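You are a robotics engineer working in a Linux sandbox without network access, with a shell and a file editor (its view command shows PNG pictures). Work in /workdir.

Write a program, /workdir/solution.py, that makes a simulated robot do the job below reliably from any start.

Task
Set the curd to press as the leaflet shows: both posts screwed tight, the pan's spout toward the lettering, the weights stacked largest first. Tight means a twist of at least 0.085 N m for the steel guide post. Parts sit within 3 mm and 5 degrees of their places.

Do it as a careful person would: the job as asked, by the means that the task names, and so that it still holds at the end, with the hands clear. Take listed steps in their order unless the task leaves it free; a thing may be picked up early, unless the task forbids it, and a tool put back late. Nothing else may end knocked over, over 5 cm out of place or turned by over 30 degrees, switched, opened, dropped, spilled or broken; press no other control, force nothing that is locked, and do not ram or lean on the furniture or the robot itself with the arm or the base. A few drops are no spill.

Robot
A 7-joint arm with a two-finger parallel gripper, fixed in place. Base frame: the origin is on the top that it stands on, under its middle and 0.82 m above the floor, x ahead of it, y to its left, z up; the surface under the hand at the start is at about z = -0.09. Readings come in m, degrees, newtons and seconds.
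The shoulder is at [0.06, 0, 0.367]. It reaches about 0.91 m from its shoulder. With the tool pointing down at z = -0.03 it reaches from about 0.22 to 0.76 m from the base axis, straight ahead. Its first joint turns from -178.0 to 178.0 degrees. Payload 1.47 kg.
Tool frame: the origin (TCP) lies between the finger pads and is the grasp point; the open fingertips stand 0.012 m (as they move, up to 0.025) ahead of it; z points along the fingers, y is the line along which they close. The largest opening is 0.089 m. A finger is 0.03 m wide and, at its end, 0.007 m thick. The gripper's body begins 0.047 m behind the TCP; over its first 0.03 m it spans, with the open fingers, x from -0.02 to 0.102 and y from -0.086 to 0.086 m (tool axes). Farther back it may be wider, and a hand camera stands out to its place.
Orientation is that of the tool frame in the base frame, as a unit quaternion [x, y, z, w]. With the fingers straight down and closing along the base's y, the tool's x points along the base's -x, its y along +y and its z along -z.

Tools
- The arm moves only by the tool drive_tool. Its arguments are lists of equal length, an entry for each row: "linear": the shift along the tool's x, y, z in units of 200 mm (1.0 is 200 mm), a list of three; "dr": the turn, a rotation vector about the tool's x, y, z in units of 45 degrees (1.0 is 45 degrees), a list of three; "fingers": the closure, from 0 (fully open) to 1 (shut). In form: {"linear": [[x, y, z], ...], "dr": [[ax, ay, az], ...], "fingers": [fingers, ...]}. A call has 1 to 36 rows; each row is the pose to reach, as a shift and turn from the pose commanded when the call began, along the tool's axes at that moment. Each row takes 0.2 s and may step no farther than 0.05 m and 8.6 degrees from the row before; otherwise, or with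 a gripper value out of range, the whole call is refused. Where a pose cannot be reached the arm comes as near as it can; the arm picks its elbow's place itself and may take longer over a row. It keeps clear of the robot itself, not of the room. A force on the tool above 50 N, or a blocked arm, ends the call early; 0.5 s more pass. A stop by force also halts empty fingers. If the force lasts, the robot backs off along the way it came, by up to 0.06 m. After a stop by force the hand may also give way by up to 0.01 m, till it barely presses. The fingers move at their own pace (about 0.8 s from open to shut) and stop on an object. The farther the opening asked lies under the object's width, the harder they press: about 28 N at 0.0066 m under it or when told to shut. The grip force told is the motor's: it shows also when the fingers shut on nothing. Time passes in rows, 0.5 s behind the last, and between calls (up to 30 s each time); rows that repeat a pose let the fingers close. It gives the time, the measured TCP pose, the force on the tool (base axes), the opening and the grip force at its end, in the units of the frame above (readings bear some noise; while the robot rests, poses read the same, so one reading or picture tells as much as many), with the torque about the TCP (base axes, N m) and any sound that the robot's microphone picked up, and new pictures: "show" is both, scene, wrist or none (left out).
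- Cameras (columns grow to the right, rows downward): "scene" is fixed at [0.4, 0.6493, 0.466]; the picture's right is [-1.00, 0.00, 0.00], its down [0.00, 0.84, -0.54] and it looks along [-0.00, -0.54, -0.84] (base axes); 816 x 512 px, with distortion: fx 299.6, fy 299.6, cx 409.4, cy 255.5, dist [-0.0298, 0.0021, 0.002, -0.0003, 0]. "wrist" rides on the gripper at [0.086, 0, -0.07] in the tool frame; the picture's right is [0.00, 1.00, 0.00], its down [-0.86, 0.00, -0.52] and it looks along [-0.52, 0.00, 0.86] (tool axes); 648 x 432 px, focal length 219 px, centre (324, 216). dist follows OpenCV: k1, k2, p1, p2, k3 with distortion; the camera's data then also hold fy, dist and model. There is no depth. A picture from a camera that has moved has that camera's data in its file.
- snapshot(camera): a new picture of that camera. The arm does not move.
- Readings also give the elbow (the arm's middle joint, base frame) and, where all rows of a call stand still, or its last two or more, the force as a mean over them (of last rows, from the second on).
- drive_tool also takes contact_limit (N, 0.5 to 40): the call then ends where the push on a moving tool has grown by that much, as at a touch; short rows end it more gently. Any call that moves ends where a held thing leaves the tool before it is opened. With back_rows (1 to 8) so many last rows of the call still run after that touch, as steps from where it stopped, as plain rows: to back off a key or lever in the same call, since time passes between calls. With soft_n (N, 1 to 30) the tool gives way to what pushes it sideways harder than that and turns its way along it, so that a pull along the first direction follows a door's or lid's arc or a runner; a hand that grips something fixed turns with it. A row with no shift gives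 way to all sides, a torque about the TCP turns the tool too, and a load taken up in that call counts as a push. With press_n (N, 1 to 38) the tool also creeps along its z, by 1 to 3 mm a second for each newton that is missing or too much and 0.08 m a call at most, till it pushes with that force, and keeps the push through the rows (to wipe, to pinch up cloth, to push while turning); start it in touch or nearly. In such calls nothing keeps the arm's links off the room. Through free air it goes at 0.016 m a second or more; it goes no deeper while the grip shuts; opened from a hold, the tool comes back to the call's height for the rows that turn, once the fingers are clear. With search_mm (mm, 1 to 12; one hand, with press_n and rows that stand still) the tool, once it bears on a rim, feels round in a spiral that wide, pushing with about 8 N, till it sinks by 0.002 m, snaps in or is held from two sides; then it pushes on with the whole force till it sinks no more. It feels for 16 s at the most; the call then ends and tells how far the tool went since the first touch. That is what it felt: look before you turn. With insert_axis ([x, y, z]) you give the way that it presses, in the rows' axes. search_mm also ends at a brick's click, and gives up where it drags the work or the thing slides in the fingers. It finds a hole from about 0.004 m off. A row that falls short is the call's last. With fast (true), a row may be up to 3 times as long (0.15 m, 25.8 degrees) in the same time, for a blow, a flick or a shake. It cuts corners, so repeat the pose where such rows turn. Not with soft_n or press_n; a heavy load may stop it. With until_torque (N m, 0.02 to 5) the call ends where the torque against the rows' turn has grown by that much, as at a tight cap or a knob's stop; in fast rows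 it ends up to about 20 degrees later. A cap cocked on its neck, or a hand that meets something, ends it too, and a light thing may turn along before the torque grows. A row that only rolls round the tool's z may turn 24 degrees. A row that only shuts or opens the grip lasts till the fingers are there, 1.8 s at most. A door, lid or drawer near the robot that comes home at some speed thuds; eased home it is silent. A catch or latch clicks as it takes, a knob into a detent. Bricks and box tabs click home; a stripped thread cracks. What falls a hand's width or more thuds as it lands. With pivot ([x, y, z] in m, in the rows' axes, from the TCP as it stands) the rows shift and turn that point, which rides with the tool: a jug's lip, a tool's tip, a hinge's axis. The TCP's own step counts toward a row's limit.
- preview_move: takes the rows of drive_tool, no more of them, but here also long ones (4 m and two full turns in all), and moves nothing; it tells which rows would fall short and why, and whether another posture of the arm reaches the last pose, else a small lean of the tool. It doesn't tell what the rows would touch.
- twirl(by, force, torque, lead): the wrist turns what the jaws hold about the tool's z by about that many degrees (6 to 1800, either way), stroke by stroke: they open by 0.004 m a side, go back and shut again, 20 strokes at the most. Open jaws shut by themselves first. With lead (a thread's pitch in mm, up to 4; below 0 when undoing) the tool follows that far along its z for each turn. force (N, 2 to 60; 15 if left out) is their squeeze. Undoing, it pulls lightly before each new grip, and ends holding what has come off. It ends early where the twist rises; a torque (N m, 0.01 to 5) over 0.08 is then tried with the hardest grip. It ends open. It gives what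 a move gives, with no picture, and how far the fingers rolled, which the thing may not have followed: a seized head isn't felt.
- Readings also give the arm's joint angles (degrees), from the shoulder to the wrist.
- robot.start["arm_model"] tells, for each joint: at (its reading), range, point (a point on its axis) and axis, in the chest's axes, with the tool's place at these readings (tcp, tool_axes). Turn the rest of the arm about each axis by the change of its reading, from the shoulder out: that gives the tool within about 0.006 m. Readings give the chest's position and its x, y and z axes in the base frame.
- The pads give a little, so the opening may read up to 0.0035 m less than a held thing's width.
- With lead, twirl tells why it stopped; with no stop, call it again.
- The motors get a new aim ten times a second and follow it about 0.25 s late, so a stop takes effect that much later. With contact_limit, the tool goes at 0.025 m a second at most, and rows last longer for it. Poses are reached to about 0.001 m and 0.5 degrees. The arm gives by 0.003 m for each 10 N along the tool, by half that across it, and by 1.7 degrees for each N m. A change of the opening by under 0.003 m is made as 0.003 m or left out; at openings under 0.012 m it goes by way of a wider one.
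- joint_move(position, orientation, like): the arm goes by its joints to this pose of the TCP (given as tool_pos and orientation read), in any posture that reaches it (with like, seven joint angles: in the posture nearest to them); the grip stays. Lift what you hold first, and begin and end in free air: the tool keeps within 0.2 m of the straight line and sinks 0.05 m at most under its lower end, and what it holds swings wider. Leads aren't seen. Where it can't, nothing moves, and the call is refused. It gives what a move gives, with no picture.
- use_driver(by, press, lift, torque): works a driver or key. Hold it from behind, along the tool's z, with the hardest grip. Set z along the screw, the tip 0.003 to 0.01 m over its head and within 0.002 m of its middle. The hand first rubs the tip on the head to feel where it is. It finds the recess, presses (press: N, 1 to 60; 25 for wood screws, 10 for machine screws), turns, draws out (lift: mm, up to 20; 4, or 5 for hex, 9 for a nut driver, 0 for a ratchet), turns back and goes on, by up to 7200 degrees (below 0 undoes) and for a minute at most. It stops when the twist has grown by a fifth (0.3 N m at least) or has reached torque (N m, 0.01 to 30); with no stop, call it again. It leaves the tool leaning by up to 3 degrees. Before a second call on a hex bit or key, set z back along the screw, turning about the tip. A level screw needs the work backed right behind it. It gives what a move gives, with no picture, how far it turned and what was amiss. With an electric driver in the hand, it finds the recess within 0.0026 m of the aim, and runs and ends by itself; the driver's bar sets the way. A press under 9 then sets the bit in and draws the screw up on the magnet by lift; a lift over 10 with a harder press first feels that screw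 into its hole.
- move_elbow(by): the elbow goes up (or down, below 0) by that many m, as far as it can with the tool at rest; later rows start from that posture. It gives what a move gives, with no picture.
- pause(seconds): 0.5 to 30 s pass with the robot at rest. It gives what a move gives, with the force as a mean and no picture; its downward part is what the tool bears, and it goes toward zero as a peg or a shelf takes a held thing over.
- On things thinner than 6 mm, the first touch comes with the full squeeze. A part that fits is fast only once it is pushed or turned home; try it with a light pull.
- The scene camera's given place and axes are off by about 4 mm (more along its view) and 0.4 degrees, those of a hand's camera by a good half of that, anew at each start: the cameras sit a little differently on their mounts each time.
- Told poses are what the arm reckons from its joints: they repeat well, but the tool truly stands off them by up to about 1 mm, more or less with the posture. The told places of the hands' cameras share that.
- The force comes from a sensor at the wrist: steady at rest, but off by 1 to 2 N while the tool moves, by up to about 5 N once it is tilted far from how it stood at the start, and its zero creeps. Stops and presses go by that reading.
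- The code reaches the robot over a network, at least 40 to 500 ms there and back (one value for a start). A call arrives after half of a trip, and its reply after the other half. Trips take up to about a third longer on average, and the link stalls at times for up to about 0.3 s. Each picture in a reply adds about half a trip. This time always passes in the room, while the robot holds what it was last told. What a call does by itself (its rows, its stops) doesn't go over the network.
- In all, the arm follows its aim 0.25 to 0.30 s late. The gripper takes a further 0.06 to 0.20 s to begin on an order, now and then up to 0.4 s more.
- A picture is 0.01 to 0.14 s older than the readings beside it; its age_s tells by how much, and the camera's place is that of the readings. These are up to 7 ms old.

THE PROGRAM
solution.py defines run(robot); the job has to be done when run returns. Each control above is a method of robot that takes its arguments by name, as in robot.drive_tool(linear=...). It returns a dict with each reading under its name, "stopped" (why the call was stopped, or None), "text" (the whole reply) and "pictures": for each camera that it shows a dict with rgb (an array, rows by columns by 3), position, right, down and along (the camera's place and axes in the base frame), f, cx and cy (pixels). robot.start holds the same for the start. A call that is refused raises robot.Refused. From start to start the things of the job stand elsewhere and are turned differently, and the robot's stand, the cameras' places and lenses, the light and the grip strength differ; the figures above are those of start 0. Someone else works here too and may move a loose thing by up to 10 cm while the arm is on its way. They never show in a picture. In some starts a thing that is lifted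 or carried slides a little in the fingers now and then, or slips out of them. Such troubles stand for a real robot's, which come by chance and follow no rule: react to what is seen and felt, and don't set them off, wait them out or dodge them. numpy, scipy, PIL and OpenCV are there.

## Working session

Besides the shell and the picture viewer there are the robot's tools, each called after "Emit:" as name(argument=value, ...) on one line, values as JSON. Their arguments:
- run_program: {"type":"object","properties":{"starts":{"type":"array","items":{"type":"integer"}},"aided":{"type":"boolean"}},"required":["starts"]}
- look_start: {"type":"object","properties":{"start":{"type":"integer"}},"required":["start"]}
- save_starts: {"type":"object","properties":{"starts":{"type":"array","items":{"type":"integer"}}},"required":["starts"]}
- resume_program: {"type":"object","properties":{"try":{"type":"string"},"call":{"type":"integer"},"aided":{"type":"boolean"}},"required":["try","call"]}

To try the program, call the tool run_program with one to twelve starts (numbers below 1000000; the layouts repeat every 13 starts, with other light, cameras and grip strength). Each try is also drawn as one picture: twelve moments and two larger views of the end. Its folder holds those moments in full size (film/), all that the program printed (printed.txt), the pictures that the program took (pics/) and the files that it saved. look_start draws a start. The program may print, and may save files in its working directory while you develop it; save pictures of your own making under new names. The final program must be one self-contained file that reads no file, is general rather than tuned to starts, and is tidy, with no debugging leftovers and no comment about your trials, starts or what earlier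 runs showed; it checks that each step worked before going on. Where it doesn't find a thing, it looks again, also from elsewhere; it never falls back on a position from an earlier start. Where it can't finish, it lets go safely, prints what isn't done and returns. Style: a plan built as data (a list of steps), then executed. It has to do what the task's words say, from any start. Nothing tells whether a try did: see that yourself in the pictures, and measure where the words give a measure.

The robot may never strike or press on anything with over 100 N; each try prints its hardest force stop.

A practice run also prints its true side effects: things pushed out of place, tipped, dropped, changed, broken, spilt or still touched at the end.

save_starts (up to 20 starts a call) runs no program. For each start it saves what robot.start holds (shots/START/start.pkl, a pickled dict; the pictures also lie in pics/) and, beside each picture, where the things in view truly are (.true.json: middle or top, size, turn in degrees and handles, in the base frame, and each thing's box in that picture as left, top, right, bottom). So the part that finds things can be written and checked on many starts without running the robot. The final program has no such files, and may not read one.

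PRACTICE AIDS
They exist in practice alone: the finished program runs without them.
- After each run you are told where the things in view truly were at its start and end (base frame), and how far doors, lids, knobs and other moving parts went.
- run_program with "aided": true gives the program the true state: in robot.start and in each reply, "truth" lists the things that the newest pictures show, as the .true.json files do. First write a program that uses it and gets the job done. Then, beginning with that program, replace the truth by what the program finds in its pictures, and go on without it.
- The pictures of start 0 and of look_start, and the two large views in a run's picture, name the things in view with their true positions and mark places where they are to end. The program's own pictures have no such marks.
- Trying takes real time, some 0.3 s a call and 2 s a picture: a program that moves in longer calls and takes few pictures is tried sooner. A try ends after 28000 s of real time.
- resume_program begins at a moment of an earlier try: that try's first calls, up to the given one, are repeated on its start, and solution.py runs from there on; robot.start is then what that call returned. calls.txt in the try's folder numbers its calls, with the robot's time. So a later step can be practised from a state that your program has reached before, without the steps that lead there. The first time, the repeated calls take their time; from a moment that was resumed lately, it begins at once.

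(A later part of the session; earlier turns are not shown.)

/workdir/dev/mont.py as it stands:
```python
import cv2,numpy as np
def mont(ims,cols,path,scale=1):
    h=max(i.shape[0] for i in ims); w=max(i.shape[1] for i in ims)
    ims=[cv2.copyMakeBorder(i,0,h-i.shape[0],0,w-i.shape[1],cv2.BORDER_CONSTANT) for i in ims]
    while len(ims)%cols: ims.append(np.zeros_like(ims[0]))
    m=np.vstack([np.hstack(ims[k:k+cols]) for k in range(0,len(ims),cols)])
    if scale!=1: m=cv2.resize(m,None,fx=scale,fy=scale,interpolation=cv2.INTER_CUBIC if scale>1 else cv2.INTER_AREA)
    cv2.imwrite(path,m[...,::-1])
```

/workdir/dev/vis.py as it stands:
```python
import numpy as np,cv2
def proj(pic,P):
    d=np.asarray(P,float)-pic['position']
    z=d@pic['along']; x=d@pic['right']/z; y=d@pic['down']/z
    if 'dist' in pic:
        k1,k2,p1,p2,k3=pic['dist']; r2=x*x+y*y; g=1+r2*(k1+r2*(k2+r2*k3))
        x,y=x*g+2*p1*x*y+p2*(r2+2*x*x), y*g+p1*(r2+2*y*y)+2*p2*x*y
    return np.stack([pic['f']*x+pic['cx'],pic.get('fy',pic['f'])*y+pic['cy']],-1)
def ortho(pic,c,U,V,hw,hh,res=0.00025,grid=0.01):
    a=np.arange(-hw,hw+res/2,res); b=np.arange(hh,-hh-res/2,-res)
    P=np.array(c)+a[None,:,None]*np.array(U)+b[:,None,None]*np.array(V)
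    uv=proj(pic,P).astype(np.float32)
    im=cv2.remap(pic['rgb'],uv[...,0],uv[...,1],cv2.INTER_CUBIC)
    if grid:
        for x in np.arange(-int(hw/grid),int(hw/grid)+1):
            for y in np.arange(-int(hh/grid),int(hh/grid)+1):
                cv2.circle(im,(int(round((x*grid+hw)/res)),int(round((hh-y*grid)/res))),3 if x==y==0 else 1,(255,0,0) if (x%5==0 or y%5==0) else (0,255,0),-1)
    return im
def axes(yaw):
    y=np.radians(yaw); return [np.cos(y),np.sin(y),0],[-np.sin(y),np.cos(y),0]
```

Emit:
run_program(starts=[0,1,2,3,4,5,6,7,8,9,10,11], aided=true)

```text
start 0: the program ran to its end; ended at 22 s after 17 calls; force stops 0; side effects: none; picture: runs/005_start0/film.png
truly, at the start (base frame, m): cheese press base middle [0.492, 0.345, -0.07], turned 141.0 degrees; blue whey pan middle [0.73, 0.282, -0.079], turned 132.0 degrees; wrapped curd middle [0.333, 0.538, -0.07], turned -81.0 degrees; perforated cheese hoop middle [0.701, 0.425, -0.055], turned 120.0 degrees; wooden follower middle [0.555, 0.5, -0.062], turned -96.0 degrees; pressing bar middle [0.625, 0.116, -0.04], turned 136.0 degrees; large iron weight middle [0.296, 0.433, -0.076], turned -76.0 degrees; medium iron weight middle [0.338, 0.683, -0.079], turned 136.0 degrees; small iron weight middle [0.707, 0.136, -0.079], turned -29.0 degrees; steel guide post middle [0.188, 0.462, -0.002], turned 119.0 degrees; steel guide post middle [0.159, 0.514, -0.002], turned 119.0 degrees; leaflet middle [0.338, 0.162, 0.043], turned 133.0 degrees
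truly, at the end (base frame, m): cheese press base middle [0.492, 0.345, -0.07], turned 141.0 degrees; blue whey pan middle [0.73, 0.282, -0.079], turned 132.0 degrees; wrapped curd middle [0.333, 0.538, -0.07], turned -81.0 degrees; perforated cheese hoop middle [0.701, 0.425, -0.055], turned 120.0 degrees; wooden follower middle [0.555, 0.5, -0.062], turned -96.0 degrees; pressing bar middle [0.625, 0.116, -0.04], turned 136.0 degrees; large iron weight middle [0.296, 0.433, -0.076], turned -76.0 degrees; medium iron weight middle [0.338, 0.683, -0.079], turned 136.0 degrees; small iron weight middle [0.707, 0.136, -0.079], turned -29.0 degrees; steel guide post middle [0.188, 0.462, -0.002], turned 119.0 degrees; steel guide post middle [0.159, 0.514, -0.002], turned 119.0 degrees; leaflet middle [0.338, 0.162, 0.043], turned 133.0 degrees; sock middle [0.209, -0.182, 0.005], its own corners (two of the hem, then the upper outer ends) [[0.401, -0.156, 0.007], [0.204, -0.092, 0.002], [0.028, -0.266, 0.003], [0.09, -0.318, 0.003]], the middle of its top edge [0.256, -0.159, 0.002], 100% lying open; leaflet middle [0.671, -0.248, 0.043], turned 135.0 degrees

start 1: the program ran to its end; ended at 27 s after 17 calls; force stops 0; side effects: none; picture: runs/005_start1/film.png
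truly, at the start (base frame, m): cheese press base middle [0.524, 0.174, -0.07], turned 136.0 degrees; blue whey pan middle [0.771, 0.25, -0.079], turned 148.0 degrees; wrapped curd middle [0.48, 0.483, -0.07], turned -45.0 degrees; perforated cheese hoop middle [0.701, 0.374, -0.055], turned 77.0 degrees; wooden follower middle [0.708, 0.098, -0.062], turned 8.0 degrees; pressing bar middle [0.721, -0.059, -0.04], turned 128.0 degrees; large iron weight middle [0.208, 0.256, -0.076], turned 16.0 degrees; medium iron weight middle [0.426, 0.567, -0.079], turned -163.0 degrees; small iron weight middle [0.631, 0.27, -0.079], turned -115.0 degrees; steel guide post middle [0.341, 0.375, -0.002], turned 125.0 degrees; steel guide post middle [0.306, 0.424, -0.002], turned 125.0 degrees; leaflet middle [0.371, 0.031, 0.043], turned 137.0 degrees; drilled post rest middle [0.324, 0.399, -0.072], turned 125.0 degrees; curd stand middle [0.486, 0.395, -0.087], turned 135.0 degrees
truly, at the end (base frame, m): cheese press base middle [0.524, 0.174, -0.07], turned 136.0 degrees; blue whey pan middle [0.771, 0.25, -0.079], turned 148.0 degrees; wrapped curd middle [0.48, 0.483, -0.07], turned -45.0 degrees; perforated cheese hoop middle [0.701, 0.374, -0.055], turned 77.0 degrees; wooden follower middle [0.708, 0.098, -0.062], turned 8.0 degrees; pressing bar middle [0.721, -0.059, -0.04], turned 128.0 degrees; large iron weight middle [0.208, 0.256, -0.076], turned 16.0 degrees; medium iron weight middle [0.426, 0.567, -0.079], turned -163.0 degrees; small iron weight middle [0.631, 0.27, -0.079], turned -115.0 degrees; steel guide post middle [0.341, 0.375, -0.002], turned 125.0 degrees; steel guide post middle [0.306, 0.424, -0.002], turned 125.0 degrees; drilled post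 rest middle [0.324, 0.399, -0.072], turned 125.0 degrees; leaflet middle [0.371, 0.031, 0.043], turned 137.0 degrees; curd stand middle [0.486, 0.395, -0.087], turned 135.0 degrees

start 2: the program ran to its end; ended at 22 s after 17 calls; force stops 0; side effects: none; picture: runs/005_start2/film.png
truly, at the start (base frame, m): cheese press base middle [0.524, 0.24, -0.07], turned 142.0 degrees; blue whey pan middle [0.753, 0.35, -0.079], turned -136.0 degrees; wrapped curd middle [0.487, 0.45, -0.066], turned 50.0 degrees; perforated cheese hoop middle [0.585, 0.383, -0.055], turned 129.0 degrees; wooden follower middle [0.681, 0.139, -0.062], turned 17.0 degrees; pressing bar middle [0.601, -0.052, -0.04], turned 46.0 degrees; large iron weight middle [0.36, 0.338, -0.076], turned -69.0 degrees; medium iron weight middle [0.298, 0.476, -0.079], turned 7.0 degrees; small iron weight middle [0.743, 0.025, -0.079], turned -3.0 degrees; steel guide post middle [0.23, 0.313, -0.002], turned 147.0 degrees; steel guide post middle [0.179, 0.346, -0.002], turned 147.0 degrees; leaflet middle [0.342, 0.06, 0.043], turned 135.0 degrees; leaflet middle [0.707, -0.354, 0.043], turned 135.0 degrees; sock middle [0.245, -0.288, 0.005], its own corners (two of the hem, then the upper outer ends) [[0.436, -0.262, 0.007], [0.239, -0.198, 0.002], [0.063, -0.372, 0.003], [0.125, -0.424, 0.003]], the middle of its top edge [0.291, -0.265, 0.002], 100% lying open; folded blue t-shirt middle [0.497, -0.488, 0.03], turned 46.0 degrees; folded red t-shirt middle [0.496, -0.48, 0.01], turned 44.0 degrees
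truly, at the end (base frame, m): cheese press base middle [0.524, 0.24, -0.07], turned 142.0 degrees; blue whey pan middle [0.753, 0.35, -0.079], turned -136.0 degrees; wrapped curd middle [0.487, 0.45, -0.066], turned 50.0 degrees; perforated cheese hoop middle [0.585, 0.383, -0.055], turned 129.0 degrees; wooden follower middle [0.681, 0.139, -0.062], turned 17.0 degrees; pressing bar middle [0.601, -0.052, -0.04], turned 46.0 degrees; large iron weight middle [0.36, 0.338, -0.076], turned -69.0 degrees; medium iron weight middle [0.298, 0.476, -0.079], turned 7.0 degrees; small iron weight middle [0.743, 0.025, -0.079], turned -3.0 degrees; steel guide post middle [0.23, 0.313, -0.002], turned 147.0 degrees; steel guide post middle [0.179, 0.346, -0.002], turned 147.0 degrees; leaflet middle [0.342, 0.06, 0.043], turned 135.0 degrees; sock middle [0.245, -0.288, 0.005], its own corners (two of the hem, then the upper outer ends) [[0.436, -0.262, 0.007], [0.239, -0.198, 0.002], [0.063, -0.372, 0.003], [0.125, -0.424, 0.003]], the middle of its top edge [0.291, -0.265, 0.002], 100% lying open

start 3: the program ran to its end; ended at 22 s after 17 calls; force stops 0; side effects: none; picture: runs/005_start3/film.png
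truly, at the start (base frame, m): cheese press base middle [0.553, -0.208, -0.07], turned 97.0 degrees; blue whey pan middle [0.701, -0.472, -0.079], turned 51.0 degrees; wrapped curd middle [0.465, 0.08, -0.07], turned 89.0 degrees; perforated cheese hoop middle [0.709, -0.267, -0.055], turned -22.0 degrees; wooden follower middle [0.741, -0.144, -0.062], turned 88.0 degrees; pressing bar middle [0.474, -0.474, -0.04], turned -98.0 degrees; large iron weight middle [0.545, -0.007, -0.076], turned -65.0 degrees; medium iron weight middle [0.816, 0.004, -0.079], turned 38.0 degrees; small iron weight middle [0.575, -0.474, -0.079], turned -106.0 degrees; steel guide post middle [0.546, 0.09, -0.002], turned 62.0 degrees; steel guide post middle [0.574, 0.143, -0.002], turned 62.0 degrees; leaflet middle [0.318, -0.197, 0.043], turned 92.0 degrees; sock middle [0.019, -0.377, 0.005], its own corners (two of the hem, then the upper outer ends) [[0.173, -0.494, 0.007], [0.079, -0.309, 0.002], [-0.168, -0.308, 0.003], [-0.161, -0.388, 0.003]], the middle of its top edge [0.069, -0.393, 0.002], 100% lying open
truly, at the end (base frame, m): cheese press base middle [0.553, -0.208, -0.07], turned 97.0 degrees; blue whey pan middle [0.701, -0.472, -0.079], turned 51.0 degrees; wrapped curd middle [0.465, 0.08, -0.07], turned 89.0 degrees; perforated cheese hoop middle [0.709, -0.267, -0.055], turned -22.0 degrees; wooden follower middle [0.741, -0.144, -0.062], turned 88.0 degrees; pressing bar middle [0.474, -0.474, -0.04], turned -98.0 degrees; large iron weight middle [0.545, -0.007, -0.076], turned -65.0 degrees; medium iron weight middle [0.816, 0.004, -0.079], turned 38.0 degrees; small iron weight middle [0.575, -0.474, -0.079], turned -106.0 degrees; steel guide post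 middle [0.546, 0.09, -0.002], turned 62.0 degrees; steel guide post middle [0.574, 0.143, -0.002], turned 62.0 degrees; leaflet middle [0.318, -0.197, 0.043], turned 92.0 degrees; sock middle [0.019, -0.377, 0.005], its own corners (two of the hem, then the upper outer ends) [[0.173, -0.494, 0.007], [0.079, -0.309, 0.002], [-0.168, -0.308, 0.003], [-0.161, -0.388, 0.003]], the middle of its top edge [0.069, -0.393, 0.002], 100% lying open

start 4: the program ran to its end; ended at 26 s after 17 calls; force stops 0; side effects: none; picture: runs/005_start4/film.png
truly, at the start (base frame, m): cheese press base middle [0.479, 0.267, -0.07], turned 135.0 degrees; blue whey pan middle [0.664, 0.193, -0.079], turned 131.0 degrees; wrapped curd middle [0.541, 0.44, -0.07], turned 23.0 degrees; perforated cheese hoop middle [0.646, 0.38, -0.055], turned 118.0 degrees; wooden follower middle [0.733, 0.323, -0.062], turned -80.0 degrees; pressing bar middle [0.638, 0.052, -0.04], turned -47.0 degrees; large iron weight middle [0.493, 0.566, -0.076], turned 18.0 degrees; medium iron weight middle [0.322, 0.375, -0.079], turned -53.0 degrees; small iron weight middle [0.76, 0.092, -0.079], turned 39.0 degrees; steel guide post middle [0.255, 0.426, -0.002], turned 158.0 degrees; steel guide post middle [0.2, 0.449, -0.002], turned 158.0 degrees; drilled post rest middle [0.227, 0.438, -0.072], turned 158.0 degrees; curd stand middle [0.416, 0.465, -0.087], turned 135.0 degrees; leaflet middle [0.398, 0.051, 0.043], turned 127.0 degrees
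truly, at the end (base frame, m): cheese press base middle [0.479, 0.267, -0.07], turned 135.0 degrees; blue whey pan middle [0.664, 0.193, -0.079], turned 131.0 degrees; wrapped curd middle [0.541, 0.44, -0.07], turned 23.0 degrees; perforated cheese hoop middle [0.646, 0.38, -0.055], turned 118.0 degrees; wooden follower middle [0.733, 0.323, -0.062], turned -80.0 degrees; pressing bar middle [0.638, 0.052, -0.04], turned -47.0 degrees; large iron weight middle [0.493, 0.566, -0.076], turned 18.0 degrees; medium iron weight middle [0.322, 0.375, -0.079], turned -53.0 degrees; small iron weight middle [0.76, 0.092, -0.079], turned 39.0 degrees; steel guide post middle [0.255, 0.426, -0.002], turned 158.0 degrees; steel guide post middle [0.2, 0.449, -0.002], turned 158.0 degrees; drilled post rest middle [0.227, 0.438, -0.072], turned 158.0 degrees; curd stand middle [0.416, 0.465, -0.087], turned 135.0 degrees; leaflet middle [0.398, 0.051, 0.043], turned 127.0 degrees

start 5: the program ran to its end; ended at 22 s after 17 calls; force stops 0; side effects: none; picture: runs/005_start5/film.png
truly, at the start (base frame, m): cheese press base middle [0.465, 0.242, -0.07], turned 131.0 degrees; blue whey pan middle [0.789, 0.222, -0.079], turned 36.0 degrees; wrapped curd middle [0.413, 0.597, -0.07], turned -99.0 degrees; perforated cheese hoop middle [0.603, 0.385, -0.055], turned 122.0 degrees; wooden follower middle [0.533, 0.443, -0.062], turned -153.0 degrees; pressing bar middle [0.623, 0.063, -0.04], turned 133.0 degrees; large iron weight middle [0.329, 0.411, -0.076], turned 21.0 degrees; medium iron weight middle [0.234, 0.467, -0.079], turned 119.0 degrees; small iron weight middle [0.624, 0.164, -0.079], turned 131.0 degrees; steel guide post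 middle [0.161, 0.357, -0.002], turned 107.0 degrees; steel guide post middle [0.144, 0.414, -0.002], turned 107.0 degrees; leaflet middle [0.351, 0.09, 0.043], turned 135.0 degrees; leaflet middle [0.671, -0.319, 0.043], turned 135.0 degrees; hive roof middle [0.827, -0.177, -0.055], turned 135.0 degrees
truly, at the end (base frame, m): cheese press base middle [0.465, 0.242, -0.07], turned 131.0 degrees; blue whey pan middle [0.789, 0.222, -0.079], turned 36.0 degrees; wrapped curd middle [0.413, 0.597, -0.07], turned -99.0 degrees; perforated cheese hoop middle [0.603, 0.385, -0.055], turned 122.0 degrees; wooden follower middle [0.533, 0.443, -0.062], turned -153.0 degrees; pressing bar middle [0.623, 0.063, -0.04], turned 133.0 degrees; large iron weight middle [0.329, 0.411, -0.076], turned 21.0 degrees; medium iron weight middle [0.234, 0.467, -0.079], turned 119.0 degrees; small iron weight middle [0.624, 0.164, -0.079], turned 131.0 degrees; steel guide post middle [0.161, 0.357, -0.002], turned 107.0 degrees; steel guide post middle [0.144, 0.414, -0.002], turned 107.0 degrees; leaflet middle [0.351, 0.09, 0.043], turned 135.0 degrees; sock middle [0.209, -0.253, 0.005], its own corners (two of the hem, then the upper outer ends) [[0.401, -0.227, 0.007], [0.204, -0.163, 0.002], [0.028, -0.337, 0.003], [0.09, -0.389, 0.003]], the middle of its top edge [0.256, -0.23, 0.002], 100% lying open; leaflet middle [0.671, -0.319, 0.043], turned 135.0 degrees

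start 6: the program ran to its end; ended at 32 s after 17 calls; force stops 0; side effects: none; picture: runs/005_start6/film.png
truly, at the start (base frame, m): cheese press base middle [0.499, -0.022, 0.02], turned 136.0 degrees; blue whey pan middle [0.337, -0.196, 0.011], turned 55.0 degrees; wrapped curd middle [0.599, -0.375, 0.02], turned 96.0 degrees; perforated cheese hoop middle [0.225, -0.024, 0.035], turned 145.0 degrees; wooden follower middle [0.435, -0.35, 0.028], turned -77.0 degrees; pressing bar middle [0.301, 0.173, 0.05], turned -50.0 degrees; large iron weight middle [0.64, -0.13, 0.014], turned -54.0 degrees; medium iron weight middle [0.379, -0.072, 0.011], turned 34.0 degrees; small iron weight middle [0.242, 0.1, 0.011], turned -91.0 degrees; steel guide post middle [0.754, -0.149, 0.088], turned -77.0 degrees; steel guide post middle [0.768, -0.208, 0.088], turned -77.0 degrees; curd stand middle [0.504, -0.253, 0.003], turned -45.0 degrees; leaflet middle [0.621, 0.128, 0.133], turned -45.0 degrees; drilled post rest middle [0.761, -0.179, 0.018], turned -77.0 degrees
truly, at the end (base frame, m): cheese press base middle [0.499, -0.022, 0.02], turned 136.0 degrees; blue whey pan middle [0.337, -0.196, 0.011], turned 55.0 degrees; wrapped curd middle [0.599, -0.375, 0.02], turned 96.0 degrees; perforated cheese hoop middle [0.225, -0.024, 0.035], turned 145.0 degrees; wooden follower middle [0.435, -0.35, 0.028], turned -77.0 degrees; pressing bar middle [0.301, 0.173, 0.05], turned -50.0 degrees; large iron weight middle [0.64, -0.13, 0.014], turned -54.0 degrees; medium iron weight middle [0.379, -0.072, 0.011], turned 34.0 degrees; small iron weight middle [0.242, 0.1, 0.011], turned -91.0 degrees; steel guide post middle [0.754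, -0.149, 0.088], turned -77.0 degrees; steel guide post middle [0.768, -0.208, 0.088], turned -77.0 degrees; curd stand middle [0.504, -0.253, 0.003], turned -45.0 degrees

start 7: the program ran to its end; ended at 23 s after 17 calls; force stops 0; side effects: none; picture: runs/005_start7/film.png
truly, at the start (base frame, m): cheese press base middle [0.468, 0.303, -0.07], turned 134.0 degrees; blue whey pan middle [0.674, 0.199, -0.079], turned -51.0 degrees; wrapped curd middle [0.412, 0.574, -0.064], turned 163.0 degrees; perforated cheese hoop middle [0.725, 0.366, -0.055], turned -155.0 degrees; wooden follower middle [0.555, 0.543, -0.062], turned -122.0 degrees; pressing bar middle [0.763, 0.132, -0.04], turned -125.0 degrees; large iron weight middle [0.152, 0.461, -0.076], turned -1.0 degrees; medium iron weight middle [0.226, 0.603, -0.079], turned -50.0 degrees; small iron weight middle [0.632, 0.315, -0.079], turned -7.0 degrees; steel guide post middle [0.295, 0.46, -0.002], turned 137.0 degrees; steel guide post middle [0.251, 0.501, -0.002], turned 137.0 degrees; drilled post rest middle [0.273, 0.481, -0.072], turned 137.0 degrees; leaflet middle [0.326, 0.182, 0.043], turned 134.0 degrees
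truly, at the end (base frame, m): cheese press base middle [0.468, 0.303, -0.07], turned 134.0 degrees; blue whey pan middle [0.674, 0.199, -0.079], turned -51.0 degrees; wrapped curd middle [0.412, 0.574, -0.064], turned 163.0 degrees; perforated cheese hoop middle [0.725, 0.366, -0.055], turned -155.0 degrees; wooden follower middle [0.555, 0.543, -0.062], turned -122.0 degrees; pressing bar middle [0.763, 0.132, -0.04], turned -125.0 degrees; large iron weight middle [0.152, 0.461, -0.076], turned -1.0 degrees; medium iron weight middle [0.226, 0.603, -0.079], turned -50.0 degrees; small iron weight middle [0.632, 0.315, -0.079], turned -7.0 degrees; steel guide post middle [0.295, 0.46, -0.002], turned 137.0 degrees; steel guide post middle [0.251, 0.501, -0.002], turned 137.0 degrees; leaflet middle [0.326, 0.182, 0.043], turned 134.0 degrees; drilled post rest middle [0.273, 0.481, -0.072], turned 137.0 degrees

start 8: the program ran to its end; ended at 19 s after 17 calls; force stops 0; side effects: none; picture: runs/005_start8/film.png
truly, at the start (base frame, m): cheese press base middle [0.564, -0.07, -0.07], turned 85.0 degrees; blue whey pan middle [0.576, -0.351, -0.079], turned -14.0 degrees; wrapped curd middle [0.628, 0.254, -0.07], turned -125.0 degrees; perforated cheese hoop middle [0.803, -0.09, -0.055], turned 113.0 degrees; wooden follower middle [0.751, 0.003, -0.062], turned -134.0 degrees; pressing bar middle [0.444, -0.315, -0.04], turned -75.0 degrees; large iron weight middle [0.313, 0.256, -0.076], turned 79.0 degrees; medium iron weight middle [0.457, 0.116, -0.079], turned 111.0 degrees; small iron weight middle [0.755, -0.369, -0.079], turned -57.0 degrees; steel guide post middle [0.497, 0.201, -0.002], turned 93.0 degrees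; steel guide post middle [0.493, 0.261, -0.002], turned 93.0 degrees; leaflet middle [0.279, -0.016, 0.043], turned 91.0 degrees; leaflet middle [0.25, -0.6, 0.043], turned 90.0 degrees; hive roof middle [0.46, -0.61, -0.055], turned 90.0 degrees; purple cell plug middle [0.613, -0.53, -0.078], turned 90.0 degrees; cork bung middle [0.673, -0.53, -0.078], turned 90.0 degrees
truly, at the end (base frame, m): cheese press base middle [0.564, -0.07, -0.07], turned 85.0 degrees; blue whey pan middle [0.576, -0.351, -0.079], turned -14.0 degrees; wrapped curd middle [0.628, 0.254, -0.07], turned -125.0 degrees; perforated cheese hoop middle [0.803, -0.09, -0.055], turned 113.0 degrees; wooden follower middle [0.751, 0.003, -0.062], turned -134.0 degrees; pressing bar middle [0.444, -0.315, -0.04], turned -75.0 degrees; large iron weight middle [0.313, 0.256, -0.076], turned 79.0 degrees; medium iron weight middle [0.457, 0.116, -0.079], turned 111.0 degrees; small iron weight middle [0.755, -0.369, -0.079], turned -57.0 degrees; steel guide post middle [0.497, 0.201, -0.002], turned 93.0 degrees; steel guide post middle [0.493, 0.261, -0.002], turned 93.0 degrees; leaflet middle [0.279, -0.016, 0.043], turned 91.0 degrees; leaflet middle [0.25, -0.6, 0.043], turned 90.0 degrees; sock middle [-0.031, -0.227, 0.005], its own corners (two of the hem, then the upper outer ends) [[0.123, -0.344, 0.007], [0.029, -0.159, 0.002], [-0.218, -0.158, 0.003], [-0.211, -0.238, 0.003]], the middle of its top edge [0.019, -0.243, 0.002], 100% lying open

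start 9: the program ran to its end; ended at 23 s after 17 calls; force stops 0; side effects: none; picture: runs/005_start9/film.png
truly, at the start (base frame, m): cheese press base middle [0.487, 0.322, -0.07], turned 148.0 degrees; blue whey pan middle [0.658, 0.208, -0.079], turned 142.0 degrees; wrapped curd middle [0.445, 0.605, -0.07], turned -7.0 degrees; perforated cheese hoop middle [0.656, 0.378, -0.055], turned 149.0 degrees; wooden follower middle [0.604, 0.459, -0.062], turned -122.0 degrees; pressing bar middle [0.631, 0.065, -0.04], turned 135.0 degrees; large iron weight middle [0.318, 0.407, -0.076], turned 128.0 degrees; medium iron weight middle [0.129, 0.419, -0.079], turned 125.0 degrees; small iron weight middle [0.72, 0.129, -0.079], turned 140.0 degrees; steel guide post middle [0.281, 0.542, -0.002], turned 136.0 degrees; steel guide post middle [0.238, 0.584, -0.002], turned 136.0 degrees; leaflet middle [0.299, 0.21, 0.043], turned 135.0 degrees; drilled post rest middle [0.26, 0.563, -0.072], turned 136.0 degrees; curd stand middle [0.38, 0.501, -0.087], turned 135.0 degrees
truly, at the end (base frame, m): cheese press base middle [0.487, 0.322, -0.07], turned 148.0 degrees; blue whey pan middle [0.658, 0.208, -0.079], turned 142.0 degrees; wrapped curd middle [0.445, 0.605, -0.07], turned -7.0 degrees; perforated cheese hoop middle [0.656, 0.378, -0.055], turned 149.0 degrees; wooden follower middle [0.604, 0.459, -0.062], turned -122.0 degrees; pressing bar middle [0.631, 0.065, -0.04], turned 135.0 degrees; large iron weight middle [0.318, 0.407, -0.076], turned 128.0 degrees; medium iron weight middle [0.129, 0.419, -0.079], turned 125.0 degrees; small iron weight middle [0.72, 0.129, -0.079], turned 140.0 degrees; steel guide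 post middle [0.281, 0.542, -0.002], turned 136.0 degrees; steel guide post middle [0.238, 0.584, -0.002], turned 136.0 degrees; leaflet middle [0.299, 0.21, 0.043], turned 135.0 degrees; drilled post rest middle [0.26, 0.563, -0.072], turned 136.0 degrees; curd stand middle [0.38, 0.501, -0.087], turned 135.0 degrees

start 10: the program ran to its end; ended at 19 s after 17 calls; force stops 0; side effects: none; picture: runs/005_start10/film.png
truly, at the start (base frame, m): cheese press base middle [0.516, 0.288, -0.07], turned 134.0 degrees; blue whey pan middle [0.713, 0.185, -0.079], turned 106.0 degrees; wrapped curd middle [0.267, 0.562, -0.07], turned 39.0 degrees; perforated cheese hoop middle [0.671, 0.447, -0.055], turned -159.0 degrees; wooden follower middle [0.351, 0.373, -0.062], turned -118.0 degrees; pressing bar middle [0.643, 0.034, -0.04], turned 141.0 degrees; large iron weight middle [0.565, 0.494, -0.076], turned 46.0 degrees; medium iron weight middle [0.462, 0.605, -0.079], turned 117.0 degrees; small iron weight middle [0.746, 0.031, -0.079], turned -43.0 degrees; steel guide post middle [0.205, 0.4, -0.002], turned 166.0 degrees; steel guide post middle [0.147, 0.414, -0.002], turned 166.0 degrees; drilled post rest middle [0.176, 0.407, -0.072], turned 166.0 degrees
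truly, at the end (base frame, m): cheese press base middle [0.516, 0.288, -0.07], turned 134.0 degrees; blue whey pan middle [0.713, 0.185, -0.079], turned 106.0 degrees; wrapped curd middle [0.267, 0.562, -0.07], turned 39.0 degrees; perforated cheese hoop middle [0.671, 0.447, -0.055], turned -159.0 degrees; wooden follower middle [0.351, 0.373, -0.062], turned -118.0 degrees; pressing bar middle [0.643, 0.034, -0.04], turned 141.0 degrees; large iron weight middle [0.565, 0.494, -0.076], turned 46.0 degrees; medium iron weight middle [0.462, 0.605, -0.079], turned 117.0 degrees; small iron weight middle [0.746, 0.031, -0.079], turned -43.0 degrees; steel guide post middle [0.205, 0.4, -0.002], turned 166.0 degrees; steel guide post middle [0.147, 0.414, -0.002], turned 166.0 degrees; drilled post rest middle [0.176, 0.407, -0.072], turned 166.0 degrees; leaflet middle [0.298, 0.112, 0.043], turned 134.0 degrees; curd stand middle [0.416, 0.465, -0.087], turned 135.0 degrees

start 11: the program ran to its end; ended at 19 s after 17 calls; force stops 0; side effects: none; picture: runs/005_start11/film.png
truly, at the start (base frame, m): cheese press base middle [0.459, 0.246, -0.07], turned 157.0 degrees; blue whey pan middle [0.764, 0.33, -0.079], turned -141.0 degrees; wrapped curd middle [0.202, 0.476, -0.07], turned -136.0 degrees; perforated cheese hoop middle [0.61, 0.509, -0.055], turned -85.0 degrees; wooden follower middle [0.554, 0.431, -0.062], turned 64.0 degrees; pressing bar middle [0.641, 0.02, -0.04], turned 141.0 degrees; large iron weight middle [0.281, 0.33, -0.076], turned -130.0 degrees; medium iron weight middle [0.462, 0.581, -0.079], turned -37.0 degrees; small iron weight middle [0.768, 0.06, -0.079], turned -37.0 degrees; steel guide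 post middle [0.327, 0.523, -0.002], turned 165.0 degrees; steel guide post middle [0.269, 0.539, -0.002], turned 165.0 degrees; drilled post rest middle [0.298, 0.531, -0.072], turned 165.0 degrees
truly, at the end (base frame, m): cheese press base middle [0.459, 0.246, -0.07], turned 157.0 degrees; blue whey pan middle [0.764, 0.33, -0.079], turned -141.0 degrees; wrapped curd middle [0.202, 0.476, -0.07], turned -136.0 degrees; perforated cheese hoop middle [0.61, 0.509, -0.055], turned -85.0 degrees; wooden follower middle [0.554, 0.431, -0.062], turned 64.0 degrees; pressing bar middle [0.641, 0.02, -0.04], turned 141.0 degrees; large iron weight middle [0.281, 0.33, -0.076], turned -130.0 degrees; medium iron weight middle [0.462, 0.581, -0.079], turned -37.0 degrees; small iron weight middle [0.768, 0.06, -0.079], turned -37.0 degrees; steel guide post middle [0.327, 0.523, -0.002], turned 165.0 degrees; steel guide post middle [0.269, 0.539, -0.002], turned 165.0 degrees; leaflet middle [0.295, 0.097, 0.043], turned 137.0 degrees; drilled post rest middle [0.298, 0.531, -0.072], turned 165.0 degrees; curd stand middle [0.416, 0.465, -0.087], turned 135.0 degrees
```

```bash
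cd /workdir
cat > dev/ov.py <<'EOF'
import sys; sys.path.insert(0,'dev')
from mont import *; from vis import *; from base import *
def box(im,pic,p,R,lo,hi,col,s,off):
    C=np.array([[x,y,z] for x in (lo[0],hi[0]) for y in (lo[1],hi[1]) for z in (lo[2],hi[2])])
    uv=(proj(pic,C@R.T+p)-off+0.5)*s
    for i in range(8):
        for b in (1,2,4):
            if not i&b: cv2.line(im,tuple(uv[i].astype(int)),tuple(uv[i|b].astype(int)),col,1,cv2.LINE_AA)
def crop(pic,c,w,h,s):
    u=proj(pic,c); off=np.array([max(0,int(u[0]-w/2)),max(0,int(u[1]-h/2))])
    return cv2.resize(pic['rgb'][off[1]:off[1]+h,off[0]:off[0]+w],None,fx=s,fy=s,interpolation=cv2.INTER_CUBIC),off
if __name__=='__main__':
    L=pickle.load(open('runs/004_start9/log.pkl','rb')); ims=[]
    for l in L[:4]:
        p=np.array(l['last']['tool_pos']); R=Rot.from_quat(l['last']['orientation']).as_matrix(); pic=l['pic']
        im,off=crop(pic,p+[0,0,0.08],260,260,2.4)
        w=l['last']['width']
        for lo,hi,col in [((-.02,-.05,-.09),(.02,.05,-.047),(255,0,0)),((-.0375,-.05,-.15),(.0375,.05,-.09),(255,0,0)),((.07,-.015,-.1),(.11,.015,-.06),(0,255,0)),((-.065,-.02,-.14),(-.035,.02,-.09),(0,255,255)),((-.015,w/2,-.04),(.015,w/2+.012,.012),(255,255,0)),((-.015,-w/2-.012,-.04),(.015,-w/2,.012),(255,255,0))]:
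            box(im,pic,p,R,lo,hi,col,2.4,off)
        ims.append(im)
    for k in (6,12):
        st=pickle.load(open(f'shots/{k}/start.pkl','rb')); pic=st['pictures']['scene']
        im,off=crop(pic,[0.1,0,0.1],390,390,1.6)
        box(im,pic,np.zeros(3),np.eye(3),(-.15,-.15,.075),(.15,.15,.1),(255,0,0),1.6,off); ims.append(im)
    mont(ims,3,'pics/a.png',0.85)
EOF
python3 dev/ov.py
```

```text
(no output)
```

View /workdir/pics/a.png

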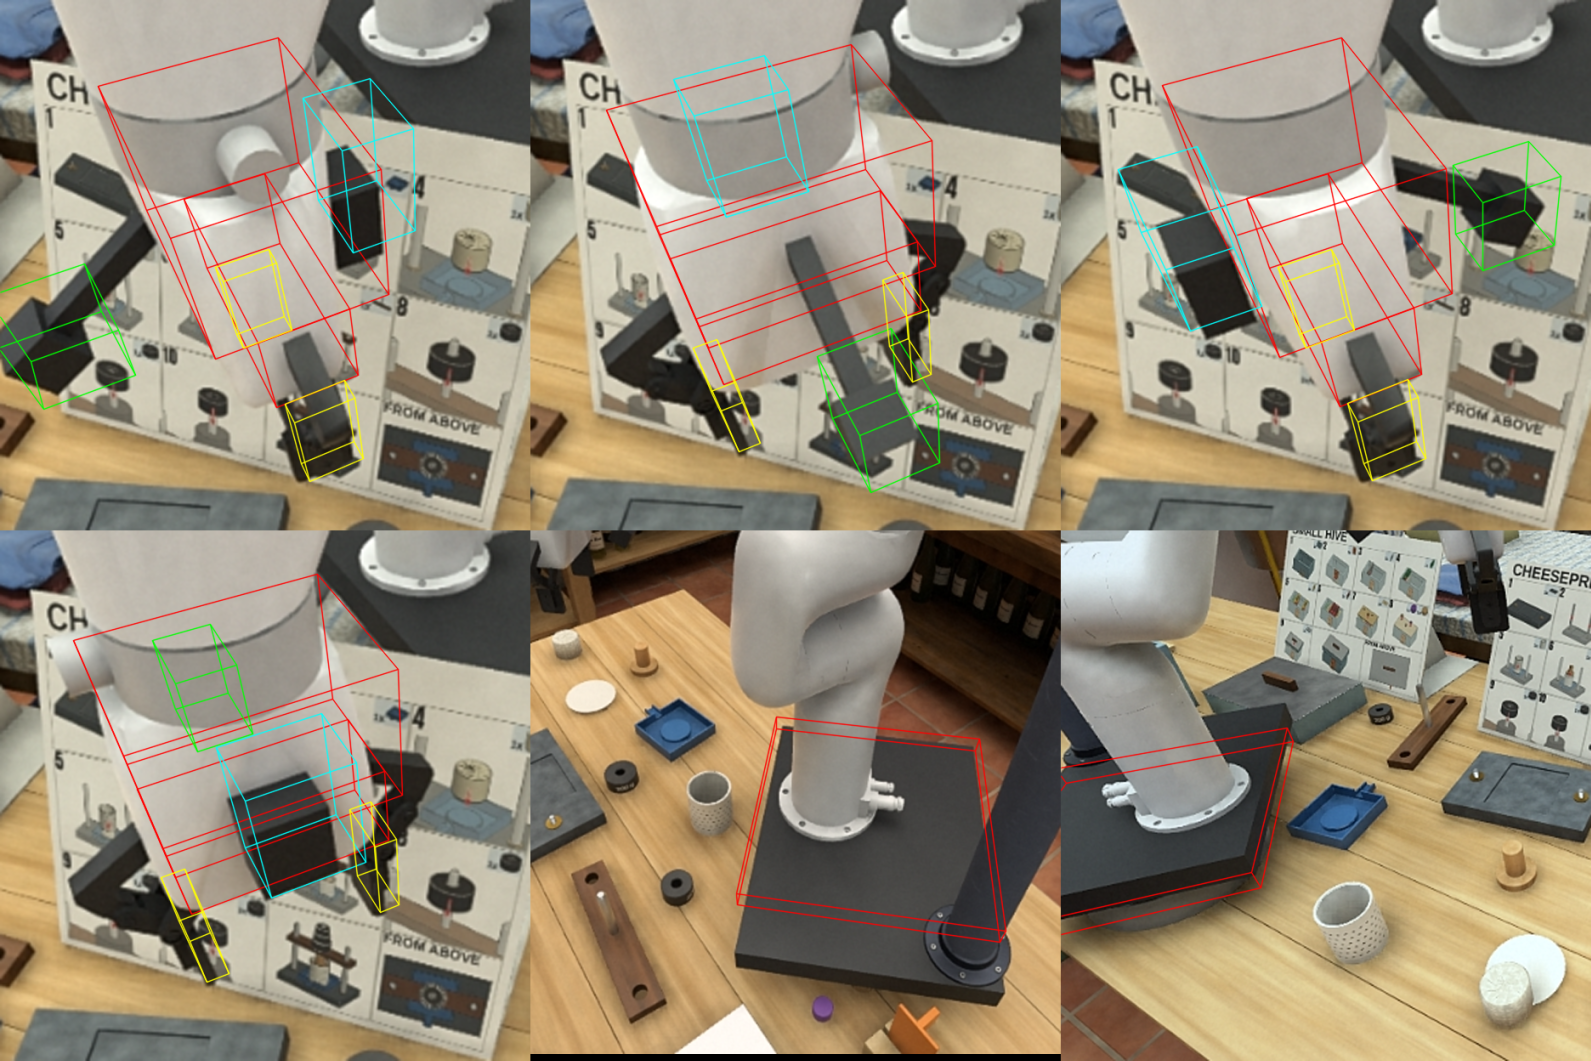

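```bash
cd /workdir; cat >> dev/vis.py <<'EOF'
def ray(pic,uv):
    uv=np.array(uv,float).reshape(-1,1,2); K=np.array([[pic['f'],0,pic['cx']],[0,pic.get('fy',pic['f']),pic['cy']],[0,0,1]])
    n=cv2.undistortPoints(uv,K,np.array(pic.get('dist',np.zeros(5)),float)).reshape(-1,2)
    return n[:,:1]*pic['right']+n[:,1:]*pic['down']+pic['along']
def onz(pic,uv,z):
    d=ray(pic,uv); return pic['position']+d*((z-pic['position'][2])/d[:,2:])
EOF
python3 -c "
import sys; sys.path.insert(0,'dev')
from vis import *; import pickle
np.set_printoptions(precision=3,suppress=True)
S=lambda k:pickle.load(open(f'shots/{k}/start.pkl','rb'))['pictures']['scene']
print(onz(S(6),[[1231-816,272],[1371-816,286],[1394-816,464],[1197-816,437],[1366-816,432]],0.1))
print(onz(S(5),[[421,137],[531,143],[534,268],[391,248],[516,247]],0.1))
print(onz(S(0),[[511,75],[622,77],[690,168],[530,168]],0.1))
def loc(P,c,yaw):
    U,V=axes(yaw); d=P-c; return np.c_[d@U,d@V,P[:,2]]
for k,top,bot,c,yaw in [(9,[[218.5,63.5],[483,106]],[[233,236],[444,293.5]],[0.299,0.21,0],135),(0,[[386,61],[569,154]],[[352,187],[476,291]],[0.338,0.162,0],133)]:
    print(loc(onz(S(k),top,0.175),c,yaw),loc(onz(S(k),bot,-0.089),c,yaw))
print(loc(onz(S(8),[[1433-816,949-512],[1470-816,790-512]],-0.09),[0.279,-0.016,0],91))
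import glob
for k in range(26):
    w=pickle.load(open(f'shots/{k}/start.pkl','rb'))
    from scipy.spatial.transform import Rotation as Rot
    R=Rot.from_quat(w['orientation']).as_matrix(); p=w['pictures']['wrist']
    print(k,R.T@(p['position']-w['tool_pos'])*1000,R.T@p['along'],'dist' in p, p['cx'],p['cy']) if k<4 or 'dist' in p else 0
"
```

```text
[[ 0.137 -0.127  0.1  ]
 [-0.139 -0.131  0.1  ]
 [-0.14   0.214  0.1  ]
 [ 0.136  0.218  0.1  ]
 [-0.105  0.173  0.1  ]]
[[ 0.123 -0.096  0.1  ]
 [-0.138 -0.122  0.1  ]
 [-0.138  0.213  0.1  ]
 [ 0.134  0.216  0.1  ]
 [-0.104  0.173  0.1  ]]
[[ 0.149 -0.115  0.1  ]
 [-0.13  -0.116  0.1  ]
 [-0.124  0.218  0.1  ]
 [ 0.18   0.224  0.1  ]]
[[-0.207  0.044  0.175]
 [ 0.204  0.057  0.175]] [[-0.211 -0.103 -0.089]
 [ 0.212 -0.098 -0.089]]
[[-0.203  0.041  0.175]
 [ 0.208  0.051  0.175]] [[-0.204 -0.096 -0.089]
 [ 0.209 -0.092 -0.089]]
[[ 0.2    0.106 -0.09 ]
 [-0.236  0.104 -0.09 ]]
0 [ 86.7     0.027 -69.8  ] [-0.518 -0.     0.856] False 324.0 216.0
1 [ 85.7  -0.7 -69.9] [-0.517 -0.     0.856] False 324.0 216.0
2 [ 86.1  -0.3 -70.1] [-0.517  0.001  0.856] False 324.0 216.0
3 [ 85.599   0.331 -70.001] [-0.516  0.001  0.856] False 324.0 216.0
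```

```bash
cd /workdir
python3 -c "
import pickle,numpy as np
from scipy.spatial.transform import Rotation as Rot
np.set_printoptions(precision=2,suppress=True,linewidth=150)
for f in ['runs/004_start9/log.pkl','runs/005_start0/log.pkl']:
  for l in pickle.load(open(f,'rb')):
    if l['cam']!='wrist': continue
    p=l['pic']; w=l['last']; R=Rot.from_quat(w['orientation']).as_matrix()
    C=np.array([p['right'],p['down'],p['along']]).T
    print(l['tag'][:10].ljust(10),R.T@(p['position']-w['tool_pos'])*1000,Rot.from_matrix(R.T@C).as_euler('xyz',degrees=True),C.T@(w['tool_pos']-p['position'])*1000,p['age_s'],w['orientation'])
" | sed -n '1,3p;7,12p;16,20p'; sed -n 1,6p runs/005_start0/calls.txt | cut -c1-200
```

```text
closed     [ 85.1   -0.44 -69.92] [-31.25  -0.02  89.93] [  0.36  36.48 103.93] 0.029 [0.708, 0.706, 0.0, 0.001]
f0.8       [ 85.1   -0.34 -69.82] [-31.25  -0.01  89.93] [  0.26  36.52 103.84] 0.046 [0.708, 0.706, 0.0, 0.001]
f0.6       [ 85.1   -0.34 -69.82] [-31.25  -0.02  89.93] [  0.26  36.52 103.84] 0.027 [0.708, 0.706, 0.0, 0.001]
cheese pre [ 83.89   0.51 -69.72] [-31.09   0.04  89.95] [ -0.64  35.84 103.03] 0.031 [0.948, 0.319, -0.002, 0.0]
cheese pre [ 85.69   0.62 -70.43] [-31.09   0.04  89.94] [ -0.75  37.02 104.56] 0.051 [0.948, 0.319, -0.002, 0.0]
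cheese pre [ 84.55   0.29 -68.91] [-31.25   0.09  89.96] [ -0.45  36.53 102.77] 0.025 [0.948, 0.319, -0.001, -0.001]
blue whey  [ 85.28  -0.12 -70.14] [-31.11   0.15  89.96] [ -0.12  36.77 104.11] 0.043 [0.986, 0.168, -0.002, 0.0]
perforated [ 84.99   0.45 -69.99] [-31.16   0.02  89.92] [ -0.6   36.52 103.87] 0.045 [0.96, 0.279, 0.001, -0.001]
wooden fol [ 85.08   0.9  -69.64] [-31.25  -0.01  89.99] [ -0.91  36.6  103.67] 0.054 [0.939, 0.343, 0.001, 0.0]
first0     [ 84.8   -0.6  -70.21] [-31.1   -0.01  89.97] [  0.58  36.35 103.92] 0.055 [0.99, 0.115, 0.086, -0.011]
first1     [ 84.05  -0.2  -69.92] [-30.97  -0.11  90.13] [  0.51  36.1  103.21] 0.029 [0.97, 0.114, 0.213, -0.025]
far        [ 84.24   0.73 -70.53] [-31.05   0.01  90.13] [ -0.56  35.79 103.89] 0.046 [0.97, 0.031, 0.239, -0.009]
far        [ 84.62  -2.22 -70.25] [-31.07  -0.22  89.93] [  2.4   36.22 103.85] 0.054 [0.915, 0.321, 0.23, -0.077]
far        [ 85.26  -0.8  -69.83] [-31.06   0.03  90.08] [  0.88  37.01 103.8 ] 0.032 [0.778, 0.58, 0.194, -0.143]
1 1.2 s drive_tool
2 5.3 s joint_move
3 5.4 s snapshot
4 6.7 s drive_tool
5 6.7 s snapshot
6 8.2 s drive_tool
```

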